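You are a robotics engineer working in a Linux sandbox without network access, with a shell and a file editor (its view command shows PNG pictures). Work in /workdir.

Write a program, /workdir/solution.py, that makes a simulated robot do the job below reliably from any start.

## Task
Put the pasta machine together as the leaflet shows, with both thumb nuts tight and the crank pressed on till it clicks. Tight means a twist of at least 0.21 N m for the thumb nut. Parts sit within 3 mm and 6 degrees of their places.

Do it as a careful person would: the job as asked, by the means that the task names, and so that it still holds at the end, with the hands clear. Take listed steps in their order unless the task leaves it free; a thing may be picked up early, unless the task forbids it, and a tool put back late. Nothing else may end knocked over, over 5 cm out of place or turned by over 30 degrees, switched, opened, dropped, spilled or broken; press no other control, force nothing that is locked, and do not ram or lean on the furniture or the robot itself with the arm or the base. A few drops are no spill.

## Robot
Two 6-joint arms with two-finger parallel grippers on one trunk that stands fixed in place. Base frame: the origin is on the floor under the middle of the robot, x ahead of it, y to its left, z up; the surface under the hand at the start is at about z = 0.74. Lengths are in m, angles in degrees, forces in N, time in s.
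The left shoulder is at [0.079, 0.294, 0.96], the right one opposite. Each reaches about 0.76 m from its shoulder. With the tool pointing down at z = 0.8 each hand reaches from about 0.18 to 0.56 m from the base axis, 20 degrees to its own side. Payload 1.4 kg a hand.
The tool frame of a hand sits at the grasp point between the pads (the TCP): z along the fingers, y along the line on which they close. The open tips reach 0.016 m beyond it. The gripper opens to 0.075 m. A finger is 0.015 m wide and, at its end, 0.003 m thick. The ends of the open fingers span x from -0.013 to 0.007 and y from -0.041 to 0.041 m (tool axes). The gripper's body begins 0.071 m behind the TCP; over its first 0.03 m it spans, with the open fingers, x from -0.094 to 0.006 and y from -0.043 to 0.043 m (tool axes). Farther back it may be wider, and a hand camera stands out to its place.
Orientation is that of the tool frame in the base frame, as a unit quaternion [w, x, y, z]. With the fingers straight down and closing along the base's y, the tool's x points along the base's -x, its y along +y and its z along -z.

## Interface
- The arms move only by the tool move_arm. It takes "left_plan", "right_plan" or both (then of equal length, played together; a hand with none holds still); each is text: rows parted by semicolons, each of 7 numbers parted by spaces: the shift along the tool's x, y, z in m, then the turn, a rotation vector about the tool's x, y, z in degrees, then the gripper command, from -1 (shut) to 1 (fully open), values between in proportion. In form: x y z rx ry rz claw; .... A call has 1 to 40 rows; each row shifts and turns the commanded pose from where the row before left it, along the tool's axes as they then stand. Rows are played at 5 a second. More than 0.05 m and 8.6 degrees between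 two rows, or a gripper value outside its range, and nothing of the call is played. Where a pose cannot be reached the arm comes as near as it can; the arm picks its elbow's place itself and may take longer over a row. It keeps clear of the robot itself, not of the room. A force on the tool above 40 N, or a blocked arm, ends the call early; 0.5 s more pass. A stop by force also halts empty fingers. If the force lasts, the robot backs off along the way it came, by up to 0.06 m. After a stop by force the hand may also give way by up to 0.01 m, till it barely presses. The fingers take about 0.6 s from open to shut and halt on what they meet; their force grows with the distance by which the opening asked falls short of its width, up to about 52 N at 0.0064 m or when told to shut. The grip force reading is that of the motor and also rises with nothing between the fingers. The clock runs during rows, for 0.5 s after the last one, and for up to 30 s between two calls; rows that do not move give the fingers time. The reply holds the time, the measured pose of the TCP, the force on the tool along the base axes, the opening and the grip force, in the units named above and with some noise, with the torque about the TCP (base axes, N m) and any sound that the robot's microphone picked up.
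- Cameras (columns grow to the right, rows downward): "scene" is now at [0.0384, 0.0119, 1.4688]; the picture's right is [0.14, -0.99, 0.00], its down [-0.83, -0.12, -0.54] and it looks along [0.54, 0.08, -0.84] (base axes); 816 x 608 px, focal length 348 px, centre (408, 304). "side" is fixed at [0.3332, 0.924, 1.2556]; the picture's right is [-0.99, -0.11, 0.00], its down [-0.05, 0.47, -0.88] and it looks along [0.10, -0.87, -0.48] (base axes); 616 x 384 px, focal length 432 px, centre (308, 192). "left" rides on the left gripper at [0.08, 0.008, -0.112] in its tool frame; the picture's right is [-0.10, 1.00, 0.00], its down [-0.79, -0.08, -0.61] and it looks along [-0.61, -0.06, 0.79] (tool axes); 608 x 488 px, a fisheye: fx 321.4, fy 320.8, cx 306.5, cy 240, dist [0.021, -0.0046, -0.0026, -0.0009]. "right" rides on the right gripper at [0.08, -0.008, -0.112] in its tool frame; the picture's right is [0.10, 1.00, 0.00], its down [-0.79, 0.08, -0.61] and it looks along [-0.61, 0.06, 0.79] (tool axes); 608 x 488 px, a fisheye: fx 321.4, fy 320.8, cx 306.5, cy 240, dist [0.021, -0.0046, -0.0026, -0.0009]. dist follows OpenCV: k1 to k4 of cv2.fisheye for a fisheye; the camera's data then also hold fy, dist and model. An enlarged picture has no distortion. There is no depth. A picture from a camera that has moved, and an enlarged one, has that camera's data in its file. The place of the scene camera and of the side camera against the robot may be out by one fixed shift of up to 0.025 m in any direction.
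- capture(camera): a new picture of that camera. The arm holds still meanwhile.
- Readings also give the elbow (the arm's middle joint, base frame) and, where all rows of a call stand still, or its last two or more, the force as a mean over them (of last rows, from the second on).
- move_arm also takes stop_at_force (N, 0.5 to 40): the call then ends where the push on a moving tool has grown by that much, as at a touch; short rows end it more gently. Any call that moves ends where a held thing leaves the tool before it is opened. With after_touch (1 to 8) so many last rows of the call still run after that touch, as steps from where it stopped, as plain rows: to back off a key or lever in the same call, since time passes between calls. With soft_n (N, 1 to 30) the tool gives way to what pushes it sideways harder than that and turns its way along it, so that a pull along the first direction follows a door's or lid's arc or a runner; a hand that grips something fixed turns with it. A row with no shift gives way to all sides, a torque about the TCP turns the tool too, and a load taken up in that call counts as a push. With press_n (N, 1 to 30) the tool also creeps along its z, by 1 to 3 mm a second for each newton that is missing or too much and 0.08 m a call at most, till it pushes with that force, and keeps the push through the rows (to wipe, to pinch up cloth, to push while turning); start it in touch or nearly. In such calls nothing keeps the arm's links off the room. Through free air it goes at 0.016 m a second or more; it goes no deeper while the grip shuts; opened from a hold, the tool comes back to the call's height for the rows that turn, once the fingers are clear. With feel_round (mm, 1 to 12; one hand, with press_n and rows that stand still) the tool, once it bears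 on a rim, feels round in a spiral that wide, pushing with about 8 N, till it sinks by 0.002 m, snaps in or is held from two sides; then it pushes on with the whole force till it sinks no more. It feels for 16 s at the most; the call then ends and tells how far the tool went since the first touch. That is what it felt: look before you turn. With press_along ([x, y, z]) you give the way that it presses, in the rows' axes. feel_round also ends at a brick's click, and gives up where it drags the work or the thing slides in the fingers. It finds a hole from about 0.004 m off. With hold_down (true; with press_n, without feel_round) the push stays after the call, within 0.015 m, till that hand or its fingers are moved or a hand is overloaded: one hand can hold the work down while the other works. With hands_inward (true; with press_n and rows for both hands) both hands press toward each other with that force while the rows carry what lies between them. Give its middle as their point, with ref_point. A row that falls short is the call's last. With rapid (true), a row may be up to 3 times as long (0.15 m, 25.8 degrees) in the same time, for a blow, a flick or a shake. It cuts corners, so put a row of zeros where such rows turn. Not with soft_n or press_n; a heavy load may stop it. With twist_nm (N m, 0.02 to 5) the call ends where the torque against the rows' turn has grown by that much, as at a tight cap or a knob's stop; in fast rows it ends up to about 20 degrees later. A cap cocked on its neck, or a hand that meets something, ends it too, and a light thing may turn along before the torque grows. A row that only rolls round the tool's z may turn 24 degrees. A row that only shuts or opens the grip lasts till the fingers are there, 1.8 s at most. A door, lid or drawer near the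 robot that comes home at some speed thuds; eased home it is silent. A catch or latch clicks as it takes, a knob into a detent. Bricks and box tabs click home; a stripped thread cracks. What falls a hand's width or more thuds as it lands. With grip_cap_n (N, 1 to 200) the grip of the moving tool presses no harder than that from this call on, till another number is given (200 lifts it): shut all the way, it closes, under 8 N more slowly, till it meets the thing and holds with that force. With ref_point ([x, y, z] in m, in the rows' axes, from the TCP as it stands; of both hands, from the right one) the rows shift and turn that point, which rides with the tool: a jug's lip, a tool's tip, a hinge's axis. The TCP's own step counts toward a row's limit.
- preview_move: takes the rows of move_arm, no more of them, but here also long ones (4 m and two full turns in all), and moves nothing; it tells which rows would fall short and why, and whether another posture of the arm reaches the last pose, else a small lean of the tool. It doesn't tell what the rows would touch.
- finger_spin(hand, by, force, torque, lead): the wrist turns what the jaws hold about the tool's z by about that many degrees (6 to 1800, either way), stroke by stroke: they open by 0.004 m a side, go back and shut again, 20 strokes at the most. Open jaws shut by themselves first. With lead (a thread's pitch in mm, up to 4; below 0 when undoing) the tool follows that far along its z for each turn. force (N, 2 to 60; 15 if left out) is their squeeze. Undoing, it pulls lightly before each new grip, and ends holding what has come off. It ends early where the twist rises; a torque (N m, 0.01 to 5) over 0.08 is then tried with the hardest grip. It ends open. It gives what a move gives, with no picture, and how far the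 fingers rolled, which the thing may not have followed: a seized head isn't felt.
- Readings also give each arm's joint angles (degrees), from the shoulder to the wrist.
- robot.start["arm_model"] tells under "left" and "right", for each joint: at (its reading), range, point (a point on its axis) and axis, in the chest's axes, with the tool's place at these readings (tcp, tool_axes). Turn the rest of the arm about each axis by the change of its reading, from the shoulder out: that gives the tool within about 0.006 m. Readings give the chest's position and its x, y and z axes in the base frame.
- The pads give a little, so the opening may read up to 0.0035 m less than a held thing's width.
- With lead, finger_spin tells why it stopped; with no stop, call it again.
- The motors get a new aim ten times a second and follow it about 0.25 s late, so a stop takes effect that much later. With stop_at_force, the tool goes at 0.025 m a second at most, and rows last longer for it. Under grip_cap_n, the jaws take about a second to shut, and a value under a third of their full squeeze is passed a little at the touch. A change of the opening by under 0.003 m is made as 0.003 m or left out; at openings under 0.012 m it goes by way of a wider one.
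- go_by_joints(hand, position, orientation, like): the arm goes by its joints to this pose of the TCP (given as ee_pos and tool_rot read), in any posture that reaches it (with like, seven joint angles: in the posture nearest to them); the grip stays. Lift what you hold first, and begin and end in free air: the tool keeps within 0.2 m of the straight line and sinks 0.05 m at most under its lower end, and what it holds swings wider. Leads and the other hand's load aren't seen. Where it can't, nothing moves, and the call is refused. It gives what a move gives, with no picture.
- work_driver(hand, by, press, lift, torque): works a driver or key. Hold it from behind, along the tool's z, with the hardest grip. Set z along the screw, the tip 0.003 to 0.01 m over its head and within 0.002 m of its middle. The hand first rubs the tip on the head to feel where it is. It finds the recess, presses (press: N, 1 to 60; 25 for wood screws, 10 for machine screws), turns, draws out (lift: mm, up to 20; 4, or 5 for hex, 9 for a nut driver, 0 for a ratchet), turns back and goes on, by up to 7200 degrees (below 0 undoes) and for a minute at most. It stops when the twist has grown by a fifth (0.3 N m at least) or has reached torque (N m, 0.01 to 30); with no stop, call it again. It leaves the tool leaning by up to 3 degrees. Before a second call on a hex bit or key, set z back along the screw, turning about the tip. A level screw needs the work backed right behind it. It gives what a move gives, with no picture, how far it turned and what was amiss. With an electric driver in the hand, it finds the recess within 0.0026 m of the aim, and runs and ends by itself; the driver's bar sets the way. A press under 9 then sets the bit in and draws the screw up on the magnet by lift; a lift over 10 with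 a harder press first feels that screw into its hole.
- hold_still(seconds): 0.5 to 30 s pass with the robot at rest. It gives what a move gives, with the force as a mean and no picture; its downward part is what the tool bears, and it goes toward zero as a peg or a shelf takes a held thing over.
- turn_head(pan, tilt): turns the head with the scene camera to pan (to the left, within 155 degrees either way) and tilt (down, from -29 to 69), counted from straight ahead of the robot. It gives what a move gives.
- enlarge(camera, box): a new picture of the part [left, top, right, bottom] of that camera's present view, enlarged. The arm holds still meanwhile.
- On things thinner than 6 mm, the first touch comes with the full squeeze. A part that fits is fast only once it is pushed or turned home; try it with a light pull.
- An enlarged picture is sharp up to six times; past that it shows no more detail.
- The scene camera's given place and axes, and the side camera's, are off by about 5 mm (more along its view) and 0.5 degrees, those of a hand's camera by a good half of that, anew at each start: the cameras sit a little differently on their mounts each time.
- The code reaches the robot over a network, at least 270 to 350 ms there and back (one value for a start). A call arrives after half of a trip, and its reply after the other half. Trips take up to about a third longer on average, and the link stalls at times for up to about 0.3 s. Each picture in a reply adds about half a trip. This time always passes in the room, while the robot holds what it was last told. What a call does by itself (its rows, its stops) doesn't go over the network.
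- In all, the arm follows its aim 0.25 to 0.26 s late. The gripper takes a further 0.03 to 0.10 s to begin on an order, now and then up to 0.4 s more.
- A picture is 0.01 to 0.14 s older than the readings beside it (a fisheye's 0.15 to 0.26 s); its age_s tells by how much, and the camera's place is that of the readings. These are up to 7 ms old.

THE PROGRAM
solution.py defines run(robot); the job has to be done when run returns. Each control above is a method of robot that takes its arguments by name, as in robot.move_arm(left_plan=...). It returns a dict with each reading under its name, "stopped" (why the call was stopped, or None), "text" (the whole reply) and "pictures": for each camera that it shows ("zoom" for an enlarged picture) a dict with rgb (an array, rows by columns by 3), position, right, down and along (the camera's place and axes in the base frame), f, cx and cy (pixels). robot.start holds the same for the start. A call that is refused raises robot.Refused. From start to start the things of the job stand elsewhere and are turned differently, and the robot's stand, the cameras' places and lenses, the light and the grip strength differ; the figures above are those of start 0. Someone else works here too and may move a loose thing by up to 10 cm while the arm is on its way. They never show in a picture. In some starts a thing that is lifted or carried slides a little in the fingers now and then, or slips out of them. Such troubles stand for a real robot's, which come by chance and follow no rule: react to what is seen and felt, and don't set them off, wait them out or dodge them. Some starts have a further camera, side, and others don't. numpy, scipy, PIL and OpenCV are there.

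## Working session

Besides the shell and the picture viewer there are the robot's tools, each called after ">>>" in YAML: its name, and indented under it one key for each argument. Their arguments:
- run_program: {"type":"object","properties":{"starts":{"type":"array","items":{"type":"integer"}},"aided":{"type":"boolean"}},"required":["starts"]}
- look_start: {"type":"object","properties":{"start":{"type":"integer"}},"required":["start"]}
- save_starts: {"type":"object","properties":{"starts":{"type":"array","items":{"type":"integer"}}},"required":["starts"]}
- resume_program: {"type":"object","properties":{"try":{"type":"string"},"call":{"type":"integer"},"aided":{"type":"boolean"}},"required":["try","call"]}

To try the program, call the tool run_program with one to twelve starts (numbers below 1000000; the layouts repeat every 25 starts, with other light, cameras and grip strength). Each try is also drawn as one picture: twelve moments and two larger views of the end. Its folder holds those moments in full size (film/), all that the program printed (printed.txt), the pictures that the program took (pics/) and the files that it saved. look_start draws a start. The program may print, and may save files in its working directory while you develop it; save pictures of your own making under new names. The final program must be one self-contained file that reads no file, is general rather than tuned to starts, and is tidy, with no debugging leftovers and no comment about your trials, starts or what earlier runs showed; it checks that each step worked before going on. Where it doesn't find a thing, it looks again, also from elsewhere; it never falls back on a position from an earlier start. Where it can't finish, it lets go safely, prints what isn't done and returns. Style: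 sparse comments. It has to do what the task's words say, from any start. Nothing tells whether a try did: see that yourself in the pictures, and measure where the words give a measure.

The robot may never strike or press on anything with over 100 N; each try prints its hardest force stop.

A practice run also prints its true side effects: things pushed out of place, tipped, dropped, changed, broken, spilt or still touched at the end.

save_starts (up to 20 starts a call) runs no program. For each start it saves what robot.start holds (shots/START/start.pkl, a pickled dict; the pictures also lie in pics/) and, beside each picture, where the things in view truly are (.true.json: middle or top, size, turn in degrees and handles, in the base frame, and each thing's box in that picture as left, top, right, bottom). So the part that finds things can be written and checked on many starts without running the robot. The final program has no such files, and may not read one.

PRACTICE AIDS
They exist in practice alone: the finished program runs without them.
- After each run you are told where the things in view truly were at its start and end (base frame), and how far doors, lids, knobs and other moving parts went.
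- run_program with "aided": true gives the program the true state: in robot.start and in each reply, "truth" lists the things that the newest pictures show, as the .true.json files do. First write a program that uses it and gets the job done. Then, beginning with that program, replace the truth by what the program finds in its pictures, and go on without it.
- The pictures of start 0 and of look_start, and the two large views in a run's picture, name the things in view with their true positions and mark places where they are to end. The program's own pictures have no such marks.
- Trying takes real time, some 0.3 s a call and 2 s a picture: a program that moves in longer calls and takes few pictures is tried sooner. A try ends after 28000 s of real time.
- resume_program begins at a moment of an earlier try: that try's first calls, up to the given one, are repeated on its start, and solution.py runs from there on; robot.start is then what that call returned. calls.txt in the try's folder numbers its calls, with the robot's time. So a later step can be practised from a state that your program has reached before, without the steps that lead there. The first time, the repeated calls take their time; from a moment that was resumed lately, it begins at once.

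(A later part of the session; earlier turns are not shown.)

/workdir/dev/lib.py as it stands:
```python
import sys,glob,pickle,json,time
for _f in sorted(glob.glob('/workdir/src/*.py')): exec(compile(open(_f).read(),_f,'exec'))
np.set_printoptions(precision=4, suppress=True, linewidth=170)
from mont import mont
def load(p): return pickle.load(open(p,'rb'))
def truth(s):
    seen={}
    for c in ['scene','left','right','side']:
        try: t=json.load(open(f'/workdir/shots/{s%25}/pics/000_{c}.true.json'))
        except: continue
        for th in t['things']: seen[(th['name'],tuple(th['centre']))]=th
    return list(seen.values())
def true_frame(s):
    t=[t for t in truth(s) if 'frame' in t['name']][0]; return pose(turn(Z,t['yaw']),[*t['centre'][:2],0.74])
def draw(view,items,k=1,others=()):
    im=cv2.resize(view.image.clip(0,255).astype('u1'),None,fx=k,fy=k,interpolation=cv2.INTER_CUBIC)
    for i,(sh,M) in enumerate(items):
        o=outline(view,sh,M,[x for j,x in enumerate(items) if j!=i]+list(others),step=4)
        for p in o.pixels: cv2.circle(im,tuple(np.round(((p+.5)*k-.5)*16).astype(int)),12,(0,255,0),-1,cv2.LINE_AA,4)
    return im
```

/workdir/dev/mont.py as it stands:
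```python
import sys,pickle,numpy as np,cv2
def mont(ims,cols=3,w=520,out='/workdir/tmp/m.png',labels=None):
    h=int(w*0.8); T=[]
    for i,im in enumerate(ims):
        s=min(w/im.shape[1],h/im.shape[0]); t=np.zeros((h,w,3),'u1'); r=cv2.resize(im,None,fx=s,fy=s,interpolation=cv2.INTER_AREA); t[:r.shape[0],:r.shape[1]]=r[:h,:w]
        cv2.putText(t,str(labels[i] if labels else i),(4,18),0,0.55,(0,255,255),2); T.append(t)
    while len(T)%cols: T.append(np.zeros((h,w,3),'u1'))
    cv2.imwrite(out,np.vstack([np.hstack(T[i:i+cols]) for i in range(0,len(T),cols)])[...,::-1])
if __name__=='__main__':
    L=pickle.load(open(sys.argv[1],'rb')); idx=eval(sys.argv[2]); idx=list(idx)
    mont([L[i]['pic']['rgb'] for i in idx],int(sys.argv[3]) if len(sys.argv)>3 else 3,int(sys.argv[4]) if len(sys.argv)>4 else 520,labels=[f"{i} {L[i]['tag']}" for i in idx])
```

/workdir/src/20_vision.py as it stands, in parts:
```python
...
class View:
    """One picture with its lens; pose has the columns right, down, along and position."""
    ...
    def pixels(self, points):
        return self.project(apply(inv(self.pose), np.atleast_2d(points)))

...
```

>>> run_program:
  starts: [12,13,14,15,16,17,18,19,20,21,22,24]

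```text
start 12: the program ran to its end; ended at 16 s after 15 calls; force stops 0; side effects: none; picture: runs/013_start12/film.png
truly, at the start (base frame, m): pasta machine frame middle [0.499, 0.147, 0.823], turned 165.0 degrees; drive roller middle [0.404, 0.43, 0.769], turned 2.0 degrees; smooth roller middle [0.466, 0.439, 0.769], turned 2.0 degrees; grooved roller middle [0.528, 0.441, 0.769], turned 2.0 degrees; grooved roller middle [0.59, 0.443, 0.769], turned 2.0 degrees; gear middle [0.322, 0.539, 0.764], turned 2.0 degrees; gear middle [0.324, 0.487, 0.764], turned 2.0 degrees; gear middle [0.326, 0.435, 0.764], turned 2.0 degrees; gear middle [0.328, 0.383, 0.764], turned 2.0 degrees; bearing block middle [0.524, -0.229, 0.763], turned -88.0 degrees; bearing block middle [0.322, -0.041, 0.754], turned 96.0 degrees; bearing block middle [0.363, -0.202, 0.763], turned -153.0 degrees; bearing block middle [0.327, -0.313, 0.763], turned 100.0 degrees; keeper bar middle [0.477, -0.1, 0.756], turned -4.0 degrees; keeper bar middle [0.591, -0.189, 0.756], turned 169.0 degrees; feed table middle [0.32, -0.131, 0.759], turned 5.0 degrees
truly, at the end (base frame, m): pasta machine frame middle [0.499, 0.147, 0.823], turned 165.0 degrees; drive roller middle [0.404, 0.43, 0.769], turned 2.0 degrees; smooth roller middle [0.466, 0.439, 0.769], turned 2.0 degrees; grooved roller middle [0.528, 0.441, 0.769], turned 2.0 degrees; grooved roller middle [0.59, 0.443, 0.769], turned 2.0 degrees; gear middle [0.322, 0.539, 0.764], turned 2.0 degrees; gear middle [0.324, 0.487, 0.764], turned 2.0 degrees; gear middle [0.326, 0.435, 0.764], turned 2.0 degrees; gear middle [0.328, 0.383, 0.764], turned 2.0 degrees; bearing block middle [0.524, -0.229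, 0.763], turned -88.0 degrees; bearing block middle [0.322, -0.041, 0.754], turned 96.0 degrees; bearing block middle [0.363, -0.202, 0.763], turned -153.0 degrees; bearing block middle [0.327, -0.313, 0.763], turned 100.0 degrees; keeper bar middle [0.477, -0.1, 0.756], turned -4.0 degrees; keeper bar middle [0.591, -0.189, 0.756], turned 169.0 degrees; feed table middle [0.32, -0.131, 0.759], turned 5.0 degrees

start 13: the program ran to its end; ended at 15 s after 15 calls; force stops 0; side effects: none; picture: runs/013_start13/film.png
truly, at the start (base frame, m): pasta machine frame middle [0.336, -0.005, 0.823], turned 24.0 degrees; drive roller middle [0.327, 0.349, 0.769], turned 3.0 degrees; smooth roller middle [0.389, 0.358, 0.769], turned 3.0 degrees; grooved roller middle [0.451, 0.361, 0.769], turned 3.0 degrees; grooved roller middle [0.513, 0.364, 0.769], turned 3.0 degrees; gear middle [0.245, 0.457, 0.764], turned 3.0 degrees; gear middle [0.247, 0.405, 0.764], turned 3.0 degrees; gear middle [0.249, 0.353, 0.764], turned 3.0 degrees; gear middle [0.252, 0.301, 0.764], turned 3.0 degrees; bearing block middle [0.413, -0.376, 0.763], turned 115.0 degrees; bearing block middle [0.171, -0.336, 0.75], turned 175.0 degrees; bearing block middle [0.239, -0.293, 0.763], turned -91.0 degrees; bearing block middle [0.321, -0.308, 0.763], turned -36.0 degrees; keeper bar middle [0.5, -0.167, 0.753], turned -90.0 degrees; keeper bar middle [0.471, -0.299, 0.756], turned 72.0 degrees; feed table middle [0.325, -0.22, 0.763], turned -126.0 degrees
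truly, at the end (base frame, m): pasta machine frame middle [0.336, -0.005, 0.823], turned 24.0 degrees; drive roller middle [0.327, 0.349, 0.769], turned 3.0 degrees; smooth roller middle [0.389, 0.358, 0.769], turned 3.0 degrees; grooved roller middle [0.451, 0.361, 0.769], turned 3.0 degrees; grooved roller middle [0.513, 0.364, 0.769], turned 3.0 degrees; gear middle [0.245, 0.457, 0.764], turned 3.0 degrees; gear middle [0.247, 0.405, 0.764], turned 3.0 degrees; gear middle [0.249, 0.353, 0.764], turned 3.0 degrees; gear middle [0.252, 0.301, 0.764], turned 3.0 degrees; bearing block middle [0.413, -0.376, 0.763], turned 115.0 degrees; bearing block middle [0.171, -0.336, 0.75], turned 175.0 degrees; bearing block middle [0.239, -0.293, 0.763], turned -91.0 degrees; bearing block middle [0.321, -0.308, 0.763], turned -36.0 degrees; keeper bar middle [0.5, -0.167, 0.753], turned -90.0 degrees; keeper bar middle [0.471, -0.299, 0.756], turned 72.0 degrees; feed table middle [0.325, -0.22, 0.763], turned -126.0 degrees

start 14: the program ran to its end; ended at 14 s after 15 calls; force stops 0; side effects: none; picture: runs/013_start14/film.png
truly, at the start (base frame, m): pasta machine frame middle [0.405, -0.119, 0.823], turned 0.0 degrees; drive roller middle [0.325, 0.237, 0.769], turned 0.0 degrees; smooth roller middle [0.387, 0.244, 0.769], turned 0.0 degrees; grooved roller middle [0.449, 0.244, 0.769], turned 0.0 degrees; grooved roller middle [0.511, 0.244, 0.769], turned 0.0 degrees; gear middle [0.247, 0.349, 0.764], turned 0.0 degrees; gear middle [0.247, 0.297, 0.764], turned 0.0 degrees; gear middle [0.247, 0.245, 0.764], turned 0.0 degrees; gear middle [0.247, 0.193, 0.764], turned 0.0 degrees; bearing block middle [0.208, -0.233, 0.75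], turned -71.0 degrees; bearing block middle [0.307, -0.242, 0.754], turned 72.0 degrees; bearing block middle [0.402, -0.415, 0.763], turned 123.0 degrees; bearing block middle [0.409, -0.355, 0.763], turned -97.0 degrees; keeper bar middle [0.483, -0.296, 0.756], turned 94.0 degrees; keeper bar middle [0.532, -0.401, 0.755], turned -111.0 degrees; feed table middle [0.262, -0.357, 0.758], turned 145.0 degrees
truly, at the end (base frame, m): pasta machine frame middle [0.405, -0.119, 0.823], turned 0.0 degrees; drive roller middle [0.325, 0.237, 0.769], turned 0.0 degrees; smooth roller middle [0.387, 0.244, 0.769], turned 0.0 degrees; grooved roller middle [0.449, 0.244, 0.769], turned 0.0 degrees; grooved roller middle [0.511, 0.244, 0.769], turned 0.0 degrees; gear middle [0.247, 0.349, 0.764], turned 0.0 degrees; gear middle [0.247, 0.297, 0.764], turned 0.0 degrees; gear middle [0.247, 0.245, 0.764], turned 0.0 degrees; gear middle [0.247, 0.193, 0.764], turned 0.0 degrees; bearing block middle [0.208, -0.233, 0.75], turned -71.0 degrees; bearing block middle [0.307, -0.242, 0.754], turned 72.0 degrees; bearing block middle [0.402, -0.415, 0.763], turned 123.0 degrees; bearing block middle [0.409, -0.355, 0.763], turned -97.0 degrees; keeper bar middle [0.483, -0.296, 0.756], turned 94.0 degrees; keeper bar middle [0.532, -0.401, 0.755], turned -111.0 degrees; feed table middle [0.262, -0.357, 0.758], turned 145.0 degrees

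start 15: the program ran to its end; ended at 14 s after 15 calls; force stops 0; side effects: none; picture: runs/013_start15/film.png
truly, at the start (base frame, m): pasta machine frame middle [0.48, -0.225, 0.823], turned -176.0 degrees; drive roller middle [0.384, 0.093, 0.769], turned 1.0 degrees; smooth roller middle [0.446, 0.101, 0.769], turned 1.0 degrees; grooved roller middle [0.508, 0.103, 0.769], turned 1.0 degrees; grooved roller middle [0.57, 0.104, 0.769], turned 1.0 degrees; gear middle [0.303, 0.203, 0.764], turned 1.0 degrees; gear middle [0.304, 0.151, 0.764], turned 1.0 degrees; gear middle [0.306, 0.099, 0.764], turned 1.0 degrees; gear middle [0.307, 0.047, 0.764], turned 1.0 degrees; bearing block middle [0.292, -0.399, 0.754], turned -62.0 degrees; bearing block middle [0.386, -0.398, 0.754], turned -103.0 degrees; bearing block middle [0.301, -0.531, 0.763], turned -62.0 degrees; bearing block middle [0.24, -0.645, 0.763], turned -119.0 degrees; keeper bar middle [0.556, -0.396, 0.751], turned 99.0 degrees; keeper bar middle [0.5, -0.556, 0.756], turned -105.0 degrees; feed table middle [0.458, -0.48, 0.759], turned 7.0 degrees
truly, at the end (base frame, m): pasta machine frame middle [0.48, -0.225, 0.823], turned -176.0 degrees; drive roller middle [0.384, 0.093, 0.769], turned 1.0 degrees; smooth roller middle [0.446, 0.101, 0.769], turned 1.0 degrees; grooved roller middle [0.508, 0.103, 0.769], turned 1.0 degrees; grooved roller middle [0.57, 0.104, 0.769], turned 1.0 degrees; gear middle [0.303, 0.203, 0.764], turned 1.0 degrees; gear middle [0.304, 0.151, 0.764], turned 1.0 degrees; gear middle [0.306, 0.099, 0.764], turned 1.0 degrees; gear middle [0.307, 0.047, 0.764], turned 1.0 degrees; bearing block middle [0.292, -0.399, 0.754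], turned -62.0 degrees; bearing block middle [0.386, -0.398, 0.754], turned -103.0 degrees; bearing block middle [0.301, -0.531, 0.763], turned -62.0 degrees; bearing block middle [0.24, -0.645, 0.763], turned -119.0 degrees; keeper bar middle [0.556, -0.396, 0.751], turned 99.0 degrees; keeper bar middle [0.5, -0.556, 0.756], turned -105.0 degrees; feed table middle [0.458, -0.48, 0.759], turned 7.0 degrees

start 16: the program ran to its end; ended at 14 s after 15 calls; force stops 0; side effects: none; picture: runs/013_start16/film.png
truly, at the start (base frame, m): pasta machine frame middle [0.412, 0.187, 0.823], turned 43.0 degrees; drive roller middle [0.377, 0.491, 0.769], turned -3.0 degrees; smooth roller middle [0.439, 0.494, 0.769], turned -3.0 degrees; grooved roller middle [0.501, 0.49, 0.769], turned -3.0 degrees; grooved roller middle [0.563, 0.486, 0.769], turned -3.0 degrees; gear middle [0.305, 0.607, 0.764], turned -3.0 degrees; gear middle [0.302, 0.555, 0.764], turned -3.0 degrees; gear middle [0.299, 0.503, 0.764], turned -3.0 degrees; gear middle [0.296, 0.451, 0.764], turned -3.0 degrees; bearing block middle [0.277, 0.016, 0.751], turned 3.0 degrees; bearing block middle [0.421, 0.002, 0.754], turned -24.0 degrees; bearing block middle [0.442, -0.142, 0.763], turned -89.0 degrees; bearing block middle [0.459, -0.258, 0.763], turned 17.0 degrees; keeper bar middle [0.508, -0.029, 0.756], turned -112.0 degrees; keeper bar middle [0.547, -0.138, 0.756], turned 65.0 degrees; feed table middle [0.382, -0.08, 0.763], turned -90.0 degrees
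truly, at the end (base frame, m): pasta machine frame middle [0.412, 0.187, 0.823], turned 43.0 degrees; drive roller middle [0.377, 0.491, 0.769], turned -3.0 degrees; smooth roller middle [0.439, 0.494, 0.769], turned -3.0 degrees; grooved roller middle [0.501, 0.49, 0.769], turned -3.0 degrees; grooved roller middle [0.563, 0.486, 0.769], turned -3.0 degrees; gear middle [0.305, 0.607, 0.764], turned -3.0 degrees; gear middle [0.302, 0.555, 0.764], turned -3.0 degrees; gear middle [0.299, 0.503, 0.764], turned -3.0 degrees; gear middle [0.296, 0.451, 0.764], turned -3.0 degrees; bearing block middle [0.277, 0.016, 0.751], turned 3.0 degrees; bearing block middle [0.421, 0.002, 0.754], turned -24.0 degrees; bearing block middle [0.442, -0.142, 0.763], turned -89.0 degrees; bearing block middle [0.459, -0.258, 0.763], turned 17.0 degrees; keeper bar middle [0.508, -0.029, 0.756], turned -112.0 degrees; keeper bar middle [0.547, -0.138, 0.756], turned 65.0 degrees; feed table middle [0.382, -0.08, 0.763], turned -90.0 degrees

start 17: the program ran to its end; ended at 15 s after 15 calls; force stops 0; side effects: none; picture: runs/013_start17/film.png
truly, at the start (base frame, m): pasta machine frame middle [0.545, 0.039, 0.823], turned 3.0 degrees; drive roller middle [0.394, 0.341, 0.769], turned 0.0 degrees; smooth roller middle [0.456, 0.347, 0.769], turned 0.0 degrees; grooved roller middle [0.518, 0.346, 0.769], turned 0.0 degrees; grooved roller middle [0.58, 0.346, 0.769], turned 0.0 degrees; gear middle [0.317, 0.453, 0.764], turned 0.0 degrees; gear middle [0.317, 0.401, 0.764], turned 0.0 degrees; gear middle [0.317, 0.349, 0.764], turned 0.0 degrees; gear middle [0.316, 0.297, 0.764], turned 0.0 degrees; bearing block middle [0.374, -0.335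, 0.763], turned 35.0 degrees; bearing block middle [0.298, -0.281, 0.763], turned 166.0 degrees; bearing block middle [0.483, -0.318, 0.763], turned 145.0 degrees; bearing block middle [0.3, -0.148, 0.754], turned -97.0 degrees; keeper bar middle [0.559, -0.203, 0.756], turned -121.0 degrees; keeper bar middle [0.568, -0.305, 0.756], turned -39.0 degrees; feed table middle [0.418, -0.189, 0.755], turned 83.0 degrees
truly, at the end (base frame, m): pasta machine frame middle [0.545, 0.039, 0.823], turned 3.0 degrees; drive roller middle [0.394, 0.341, 0.769], turned 0.0 degrees; smooth roller middle [0.456, 0.347, 0.769], turned 0.0 degrees; grooved roller middle [0.518, 0.346, 0.769], turned 0.0 degrees; grooved roller middle [0.58, 0.346, 0.769], turned 0.0 degrees; gear middle [0.317, 0.453, 0.764], turned 0.0 degrees; gear middle [0.317, 0.401, 0.764], turned 0.0 degrees; gear middle [0.317, 0.349, 0.764], turned 0.0 degrees; gear middle [0.316, 0.297, 0.764], turned 0.0 degrees; bearing block middle [0.374, -0.335, 0.763], turned 35.0 degrees; bearing block middle [0.298, -0.281, 0.763], turned 166.0 degrees; bearing block middle [0.483, -0.318, 0.763], turned 145.0 degrees; bearing block middle [0.3, -0.148, 0.754], turned -97.0 degrees; keeper bar middle [0.559, -0.203, 0.756], turned -121.0 degrees; keeper bar middle [0.568, -0.305, 0.756], turned -39.0 degrees; feed table middle [0.418, -0.189, 0.755], turned 83.0 degrees

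start 18: the program ran to its end; ended at 14 s after 15 calls; force stops 0; side effects: none; picture: runs/013_start18/film.png
truly, at the start (base frame, m): pasta machine frame middle [0.527, 0.161, 0.823], turned 179.0 degrees; drive roller middle [0.421, 0.433, 0.769], turned 5.0 degrees; smooth roller middle [0.482, 0.445, 0.769], turned 5.0 degrees; grooved roller middle [0.544, 0.45, 0.769], turned 5.0 degrees; grooved roller middle [0.606, 0.455, 0.769], turned 5.0 degrees; gear middle [0.334, 0.538, 0.764], turned 5.0 degrees; gear middle [0.338, 0.486, 0.764], turned 5.0 degrees; gear middle [0.343, 0.434, 0.764], turned 5.0 degrees; gear middle [0.347, 0.382, 0.764], turned 5.0 degrees; bearing block middle [0.352, -0.068, 0.763], turned 16.0 degrees; bearing block middle [0.383, -0.208, 0.763], turned -159.0 degrees; bearing block middle [0.441, -0.047, 0.754], turned -126.0 degrees; bearing block middle [0.253, -0.318, 0.75], turned 171.0 degrees; keeper bar middle [0.549, -0.054, 0.755], turned -114.0 degrees; keeper bar middle [0.592, -0.212, 0.756], turned 80.0 degrees; feed table middle [0.398, -0.139, 0.761], turned 176.0 degrees
truly, at the end (base frame, m): pasta machine frame middle [0.527, 0.161, 0.823], turned 179.0 degrees; drive roller middle [0.421, 0.433, 0.769], turned 5.0 degrees; smooth roller middle [0.482, 0.445, 0.769], turned 5.0 degrees; grooved roller middle [0.544, 0.45, 0.769], turned 5.0 degrees; grooved roller middle [0.606, 0.455, 0.769], turned 5.0 degrees; gear middle [0.334, 0.538, 0.764], turned 5.0 degrees; gear middle [0.338, 0.486, 0.764], turned 5.0 degrees; gear middle [0.343, 0.434, 0.764], turned 5.0 degrees; gear middle [0.347, 0.382, 0.764], turned 5.0 degrees; bearing block middle [0.352, -0.068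, 0.763], turned 16.0 degrees; bearing block middle [0.383, -0.208, 0.763], turned -159.0 degrees; bearing block middle [0.441, -0.047, 0.754], turned -126.0 degrees; bearing block middle [0.253, -0.318, 0.75], turned 171.0 degrees; keeper bar middle [0.549, -0.054, 0.755], turned -114.0 degrees; keeper bar middle [0.592, -0.212, 0.756], turned 80.0 degrees; feed table middle [0.398, -0.139, 0.761], turned 176.0 degrees

start 19: the program ran to its end; ended at 13 s after 15 calls; force stops 0; side effects: none; picture: runs/013_start19/film.png
truly, at the start (base frame, m): pasta machine frame middle [0.559, 0.143, 0.823], turned 174.0 degrees; drive roller middle [0.511, 0.434, 0.769], turned 2.0 degrees; smooth roller middle [0.573, 0.443, 0.769], turned 2.0 degrees; grooved roller middle [0.635, 0.446, 0.769], turned 2.0 degrees; grooved roller middle [0.697, 0.448, 0.769], turned 2.0 degrees; gear middle [0.429, 0.543, 0.764], turned 2.0 degrees; gear middle [0.431, 0.491, 0.764], turned 2.0 degrees; gear middle [0.433, 0.439, 0.764], turned 2.0 degrees; gear middle [0.435, 0.387, 0.764], turned 2.0 degrees; bearing block middle [0.438, -0.193, 0.763], turned -39.0 degrees; bearing block middle [0.456, -0.045, 0.754], turned 147.0 degrees; bearing block middle [0.52, -0.098, 0.763], turned -21.0 degrees; bearing block middle [0.472, -0.292, 0.763], turned 11.0 degrees; keeper bar middle [0.702, -0.077, 0.754], turned -149.0 degrees; keeper bar middle [0.679, -0.195, 0.756], turned -90.0 degrees; feed table middle [0.551, -0.192, 0.762], turned 154.0 degrees
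truly, at the end (base frame, m): pasta machine frame middle [0.559, 0.143, 0.823], turned 174.0 degrees; drive roller middle [0.511, 0.434, 0.769], turned 2.0 degrees; smooth roller middle [0.573, 0.443, 0.769], turned 2.0 degrees; grooved roller middle [0.635, 0.446, 0.769], turned 2.0 degrees; grooved roller middle [0.697, 0.448, 0.769], turned 2.0 degrees; gear middle [0.429, 0.543, 0.764], turned 2.0 degrees; gear middle [0.431, 0.491, 0.764], turned 2.0 degrees; gear middle [0.433, 0.439, 0.764], turned 2.0 degrees; gear middle [0.435, 0.387, 0.764], turned 2.0 degrees; bearing block middle [0.438, -0.193, 0.763], turned -39.0 degrees; bearing block middle [0.456, -0.045, 0.754], turned 147.0 degrees; bearing block middle [0.52, -0.098, 0.763], turned -21.0 degrees; bearing block middle [0.472, -0.292, 0.763], turned 11.0 degrees; keeper bar middle [0.702, -0.077, 0.754], turned -149.0 degrees; keeper bar middle [0.679, -0.195, 0.756], turned -90.0 degrees; feed table middle [0.551, -0.192, 0.762], turned 154.0 degrees

start 20: the program ran to its end; ended at 15 s after 15 calls; force stops 0; side effects: none; picture: runs/013_start20/film.png
truly, at the start (base frame, m): pasta machine frame middle [0.446, 0.078, 0.823], turned 89.0 degrees; drive roller middle [0.381, 0.384, 0.769], turned 4.0 degrees; smooth roller middle [0.443, 0.395, 0.769], turned 4.0 degrees; grooved roller middle [0.505, 0.399, 0.769], turned 4.0 degrees; grooved roller middle [0.567, 0.403, 0.769], turned 4.0 degrees; gear middle [0.296, 0.49, 0.764], turned 4.0 degrees; gear middle [0.3, 0.438, 0.764], turned 4.0 degrees; gear middle [0.303, 0.386, 0.764], turned 4.0 degrees; gear middle [0.307, 0.334, 0.764], turned 4.0 degrees; bearing block middle [0.495, -0.359, 0.763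], turned -26.0 degrees; bearing block middle [0.287, -0.096, 0.754], turned -133.0 degrees; bearing block middle [0.349, -0.141, 0.763], turned 103.0 degrees; bearing block middle [0.255, -0.284, 0.763], turned 159.0 degrees; keeper bar middle [0.431, -0.113, 0.756], turned 125.0 degrees; keeper bar middle [0.535, -0.245, 0.756], turned -119.0 degrees; feed table middle [0.374, -0.23, 0.76], turned 21.0 degrees
truly, at the end (base frame, m): pasta machine frame middle [0.446, 0.078, 0.823], turned 89.0 degrees; drive roller middle [0.381, 0.384, 0.769], turned 4.0 degrees; smooth roller middle [0.443, 0.395, 0.769], turned 4.0 degrees; grooved roller middle [0.505, 0.399, 0.769], turned 4.0 degrees; grooved roller middle [0.567, 0.403, 0.769], turned 4.0 degrees; gear middle [0.296, 0.49, 0.764], turned 4.0 degrees; gear middle [0.3, 0.438, 0.764], turned 4.0 degrees; gear middle [0.303, 0.386, 0.764], turned 4.0 degrees; gear middle [0.307, 0.334, 0.764], turned 4.0 degrees; bearing block middle [0.495, -0.359, 0.763], turned -26.0 degrees; bearing block middle [0.287, -0.096, 0.754], turned -133.0 degrees; bearing block middle [0.349, -0.141, 0.763], turned 103.0 degrees; bearing block middle [0.255, -0.284, 0.763], turned 159.0 degrees; keeper bar middle [0.431, -0.113, 0.756], turned 125.0 degrees; keeper bar middle [0.535, -0.245, 0.756], turned -119.0 degrees; feed table middle [0.374, -0.23, 0.76], turned 21.0 degrees

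start 21: the program ran to its end; ended at 15 s after 15 calls; force stops 0; side effects: none; picture: runs/013_start21/film.png
truly, at the start (base frame, m): pasta machine frame middle [0.436, -0.118, 0.823], turned 80.0 degrees; drive roller middle [0.373, 0.196, 0.769], turned 2.0 degrees; smooth roller middle [0.435, 0.204, 0.769], turned 2.0 degrees; grooved roller middle [0.497, 0.206, 0.769], turned 2.0 degrees; grooved roller middle [0.559, 0.208, 0.769], turned 2.0 degrees; gear middle [0.292, 0.305, 0.764], turned 2.0 degrees; gear middle [0.293, 0.253, 0.764], turned 2.0 degrees; gear middle [0.295, 0.201, 0.764], turned 2.0 degrees; gear middle [0.296, 0.149, 0.764], turned 2.0 degrees; bearing block middle [0.29, -0.518, 0.763], turned -168.0 degrees; bearing block middle [0.329, -0.293, 0.754], turned 49.0 degrees; bearing block middle [0.461, -0.295, 0.754], turned 138.0 degrees; bearing block middle [0.44, -0.506, 0.763], turned 142.0 degrees; keeper bar middle [0.533, -0.369, 0.756], turned 113.0 degrees; keeper bar middle [0.492, -0.448, 0.756], turned -89.0 degrees; feed table middle [0.249, -0.341, 0.754], turned -99.0 degrees
truly, at the end (base frame, m): pasta machine frame middle [0.436, -0.118, 0.823], turned 80.0 degrees; drive roller middle [0.373, 0.196, 0.769], turned 2.0 degrees; smooth roller middle [0.435, 0.204, 0.769], turned 2.0 degrees; grooved roller middle [0.497, 0.206, 0.769], turned 2.0 degrees; grooved roller middle [0.559, 0.208, 0.769], turned 2.0 degrees; gear middle [0.292, 0.305, 0.764], turned 2.0 degrees; gear middle [0.293, 0.253, 0.764], turned 2.0 degrees; gear middle [0.295, 0.201, 0.764], turned 2.0 degrees; gear middle [0.296, 0.149, 0.764], turned 2.0 degrees; bearing block middle [0.29, -0.518,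 0.763], turned -168.0 degrees; bearing block middle [0.329, -0.293, 0.754], turned 49.0 degrees; bearing block middle [0.461, -0.295, 0.754], turned 138.0 degrees; bearing block middle [0.44, -0.506, 0.763], turned 142.0 degrees; keeper bar middle [0.533, -0.369, 0.756], turned 113.0 degrees; keeper bar middle [0.492, -0.448, 0.756], turned -89.0 degrees; feed table middle [0.249, -0.341, 0.754], turned -99.0 degrees

start 22: the program ran to its end; ended at 14 s after 15 calls; force stops 0; side effects: none; picture: runs/013_start22/film.png
truly, at the start (base frame, m): pasta machine frame middle [0.315, 0.116, 0.823], turned -82.0 degrees; drive roller middle [0.306, 0.451, 0.769], turned 6.0 degrees; smooth roller middle [0.367, 0.464, 0.769], turned 6.0 degrees; grooved roller middle [0.428, 0.471, 0.769], turned 6.0 degrees; grooved roller middle [0.49, 0.477, 0.769], turned 6.0 degrees; gear middle [0.217, 0.554, 0.764], turned 6.0 degrees; gear middle [0.222, 0.502, 0.764], turned 6.0 degrees; gear middle [0.227, 0.451, 0.764], turned 6.0 degrees; gear middle [0.233, 0.399, 0.764], turned 6.0 degrees; bearing block middle [0.248, -0.177, 0.763], turned -153.0 degrees; bearing block middle [0.477, -0.208, 0.763], turned 72.0 degrees; bearing block middle [0.461, -0.034, 0.75], turned 43.0 degrees; bearing block middle [0.297, -0.095, 0.763], turned 10.0 degrees; keeper bar middle [0.516, -0.064, 0.756], turned -163.0 degrees; keeper bar middle [0.464, -0.168, 0.756], turned -92.0 degrees; feed table middle [0.344, -0.131, 0.763], turned -92.0 degrees
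truly, at the end (base frame, m): pasta machine frame middle [0.315, 0.116, 0.823], turned -82.0 degrees; drive roller middle [0.306, 0.451, 0.769], turned 6.0 degrees; smooth roller middle [0.367, 0.464, 0.769], turned 6.0 degrees; grooved roller middle [0.428, 0.471, 0.769], turned 6.0 degrees; grooved roller middle [0.49, 0.477, 0.769], turned 6.0 degrees; gear middle [0.217, 0.554, 0.764], turned 6.0 degrees; gear middle [0.222, 0.502, 0.764], turned 6.0 degrees; gear middle [0.227, 0.451, 0.764], turned 6.0 degrees; gear middle [0.233, 0.399, 0.764], turned 6.0 degrees; bearing block middle [0.248, -0.177, 0.763], turned -153.0 degrees; bearing block middle [0.477, -0.208, 0.763], turned 72.0 degrees; bearing block middle [0.461, -0.034, 0.75], turned 43.0 degrees; bearing block middle [0.297, -0.095, 0.763], turned 10.0 degrees; keeper bar middle [0.516, -0.064, 0.756], turned -163.0 degrees; keeper bar middle [0.464, -0.168, 0.756], turned -92.0 degrees; feed table middle [0.344, -0.131, 0.763], turned -92.0 degrees

start 24: the program ran to its end; ended at 15 s after 15 calls; force stops 0; side effects: none; picture: runs/013_start24/film.png
truly, at the start (base frame, m): pasta machine frame middle [0.49, 0.081, 0.823], turned -86.0 degrees; drive roller middle [0.466, 0.392, 0.769], turned 0.0 degrees; smooth roller middle [0.528, 0.398, 0.769], turned 0.0 degrees; grooved roller middle [0.59, 0.398, 0.769], turned 0.0 degrees; grooved roller middle [0.652, 0.397, 0.769], turned 0.0 degrees; gear middle [0.389, 0.504, 0.764], turned 0.0 degrees; gear middle [0.388, 0.452, 0.764], turned 0.0 degrees; gear middle [0.388, 0.4, 0.764], turned 0.0 degrees; gear middle [0.387, 0.348, 0.764], turned 0.0 degrees; bearing block middle [0.451, -0.18, 0.763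], turned 111.0 degrees; bearing block middle [0.512, -0.174, 0.763], turned 45.0 degrees; bearing block middle [0.416, -0.231, 0.763], turned 55.0 degrees; bearing block middle [0.341, -0.187, 0.763], turned 109.0 degrees; keeper bar middle [0.603, -0.145, 0.756], turned -90.0 degrees; keeper bar middle [0.59, -0.089, 0.747], turned 91.0 degrees; feed table middle [0.601, -0.218, 0.755], turned -18.0 degrees
truly, at the end (base frame, m): pasta machine frame middle [0.49, 0.081, 0.823], turned -86.0 degrees; drive roller middle [0.466, 0.392, 0.769], turned 0.0 degrees; smooth roller middle [0.528, 0.398, 0.769], turned 0.0 degrees; grooved roller middle [0.59, 0.398, 0.769], turned 0.0 degrees; grooved roller middle [0.652, 0.397, 0.769], turned 0.0 degrees; gear middle [0.389, 0.504, 0.764], turned 0.0 degrees; gear middle [0.388, 0.452, 0.764], turned 0.0 degrees; gear middle [0.388, 0.4, 0.764], turned 0.0 degrees; gear middle [0.387, 0.348, 0.764], turned 0.0 degrees; bearing block middle [0.451, -0.18, 0.763], turned 111.0 degrees; bearing block middle [0.512, -0.174, 0.763], turned 45.0 degrees; bearing block middle [0.416, -0.231, 0.763], turned 55.0 degrees; bearing block middle [0.341, -0.187, 0.763], turned 109.0 degrees; keeper bar middle [0.603, -0.145, 0.756], turned -90.0 degrees; keeper bar middle [0.59, -0.089, 0.747], turned 91.0 degrees; feed table middle [0.601, -0.218, 0.755], turned -18.0 degrees
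```

```bash
cd /workdir
cat >> dev/lib.py <<'E'
def mosaic(s):
    """stitched 4x picture of a parked survey"""
    f=glob.glob(f'/workdir/runs/013_start{s}/log.pkl') or glob.glob(f'/workdir/runs/007_start{s}/log.pkl'); L=[l['pic'] for l in load(f[0]) if l['cam']=='scene']; p=L[0]; k=4
    im=cv2.resize(p['rgb'],None,fx=k,fy=k,interpolation=cv2.INTER_CUBIC); out={**p,'f':p['f']*k,'cx':p['cx']*k,'cy':p['cy']*k}
    for t in sorted(L[1:],key=lambda t:t['f']):
        a=out['f']/t['f']; A=np.array([[a,0,out['cx']-.5-a*(t['cx']-.5)],[0,a,out['cy']-.5-a*(t['cy']-.5)]])
        cv2.warpAffine(t['rgb'],A,im.shape[1::-1],im,cv2.INTER_LINEAR,cv2.BORDER_TRANSPARENT)
    out['rgb']=im; return p,out
E
cat > /tmp/a.py <<'E'
import sys; sys.path.insert(0,'/workdir/dev')
from lib import *
p,m=mosaic(19); a=m['rgb'][800:1500,800:2800]; p,m=mosaic(21); b=m['rgb'][850:1600,650:2650]
cv2.imwrite('tmp/m.png',np.vstack([a,b])[...,::-1])
E
python3 /tmp/a.py
```

```text
(no output)
```

View /workdir/tmp/m.png

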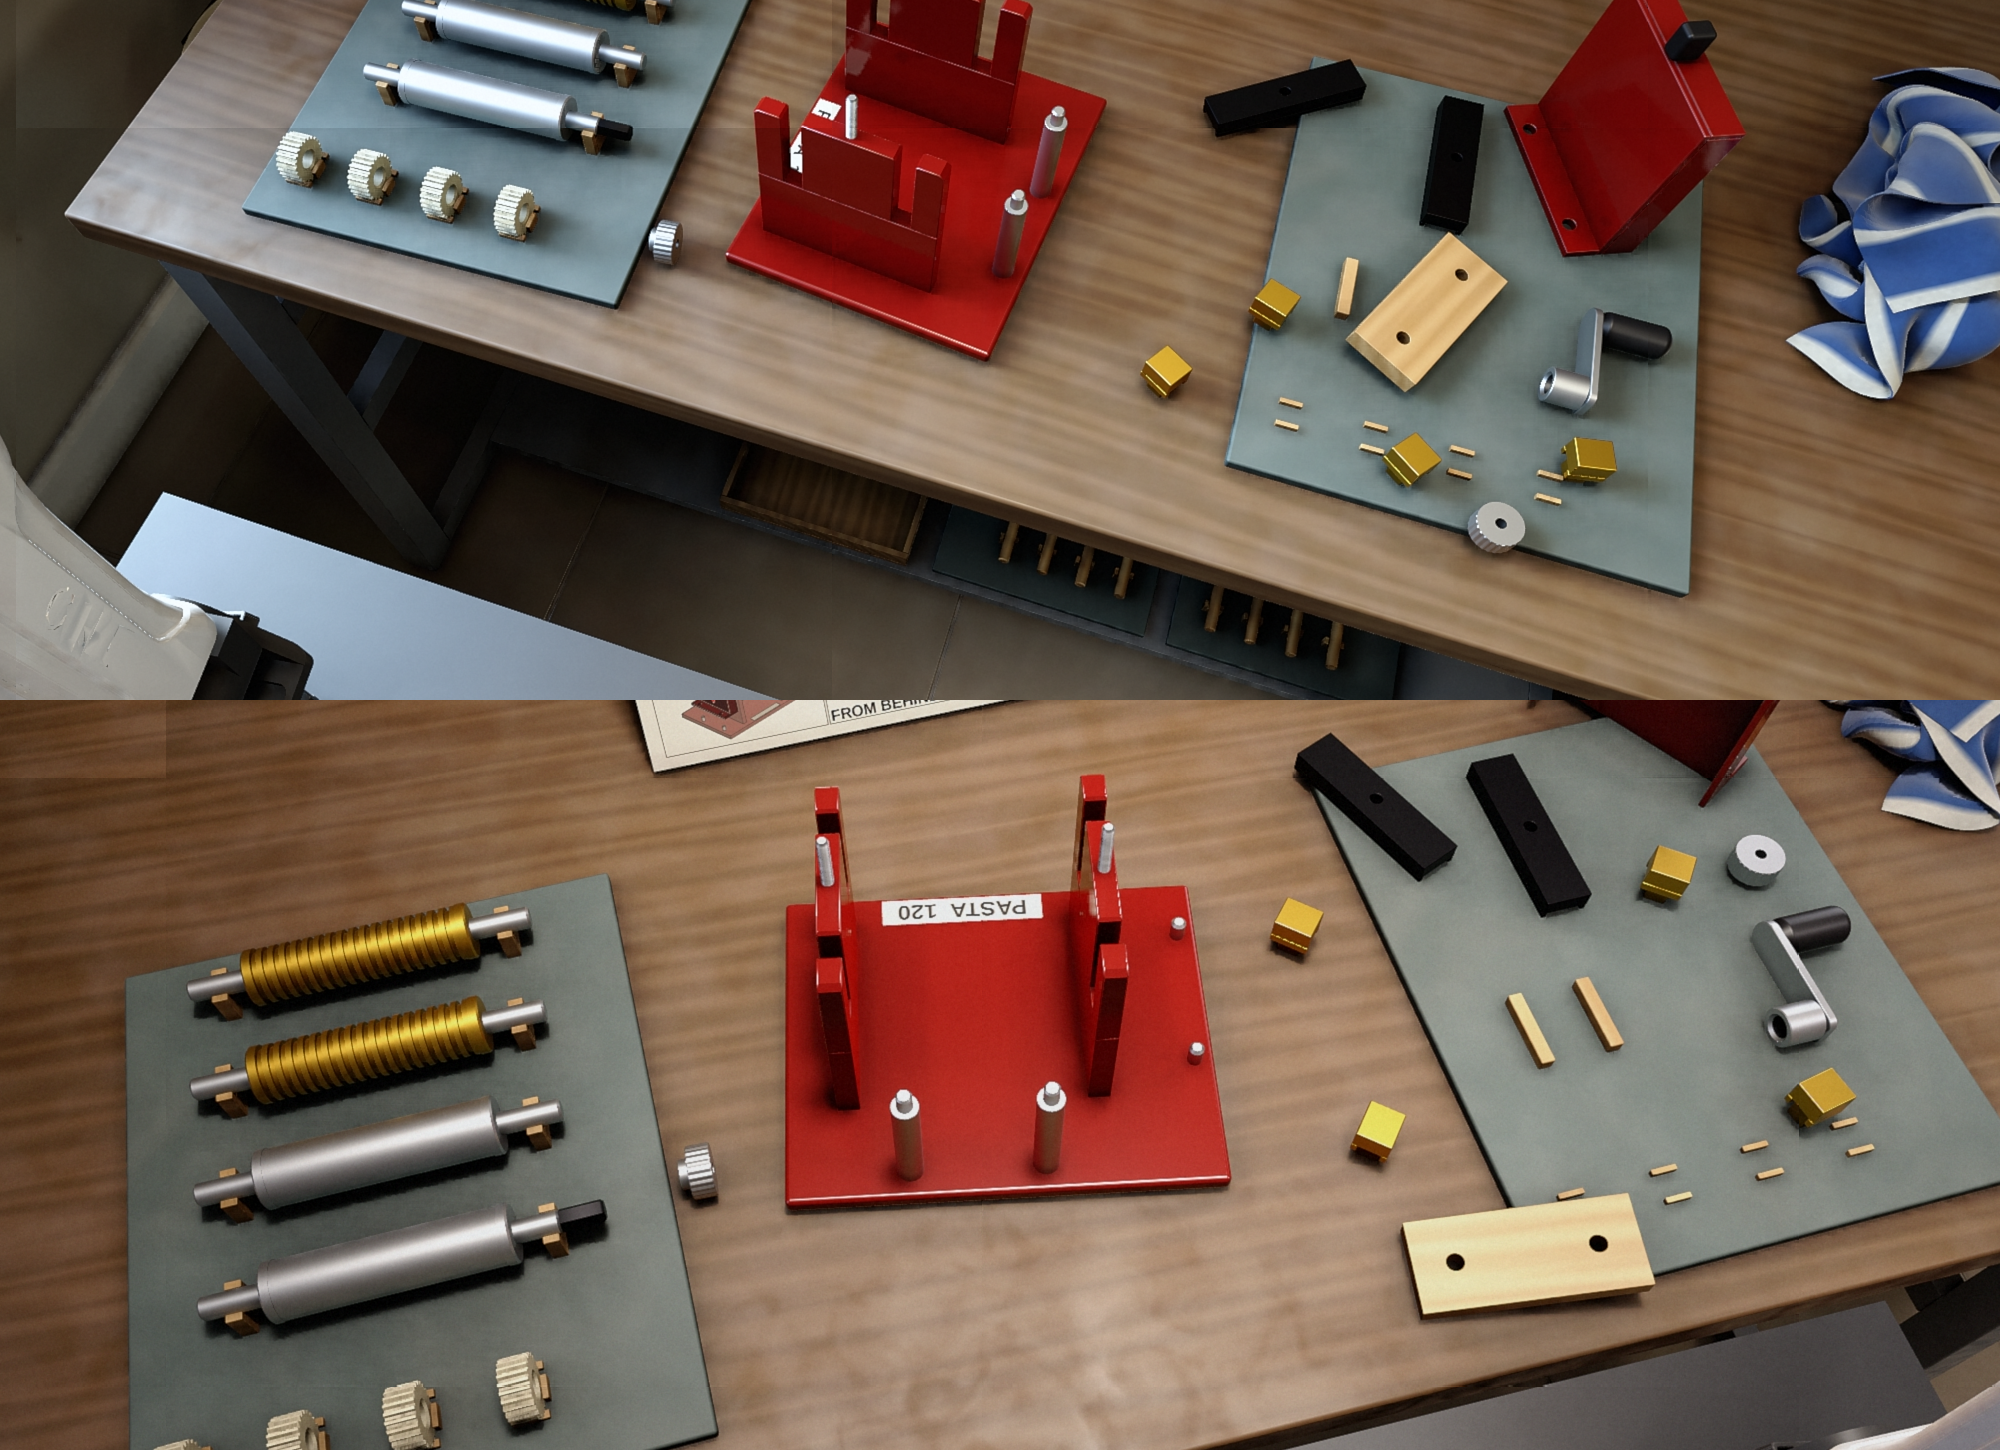

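```bash
cd /workdir && cat > /tmp/a.py <<'E'
import sys; sys.path.insert(0,'/workdir/dev')
from lib import *
ims=[];lab=[]
def crop(s,P,half):
    p,m=mosaic(s); v=View(m); u=v.pixels(np.array(P))[0].astype(int); im=m['rgb'][max(0,u[1]-int(half*.8)):u[1]+int(half*.8),u[0]-half:u[0]+half]
    im=(255*(im/np.percentile(im,99.5)).clip(0,1)**.7).astype('u1'); ims.append(cv2.resize(im,None,fx=4,fy=4,interpolation=cv2.INTER_CUBIC)); lab.append(s)
for s in(3,5,6,9,13,14,16,22):
    t=[t for t in truth(s) if 'block' in t['name'] and t['tilt']>45][0]; crop(s,t['centre'],70)
crop(7,(.66,-.55,.76),190); crop(18,(.64,-.35,.76),190); crop(21,(.6,-.57,.76),190); crop(3,(.68,-.36,.76),190)
crop(13,(.53,-.42,.8),190); crop(16,(.58,-.28,.8),190); crop(14,(.53,-.5,.8),190); crop(20,(.6,-.38,.8),190)
mont(ims,4,480,labels=lab)
E
python3 /tmp/a.py
```

```text
(no output)
```

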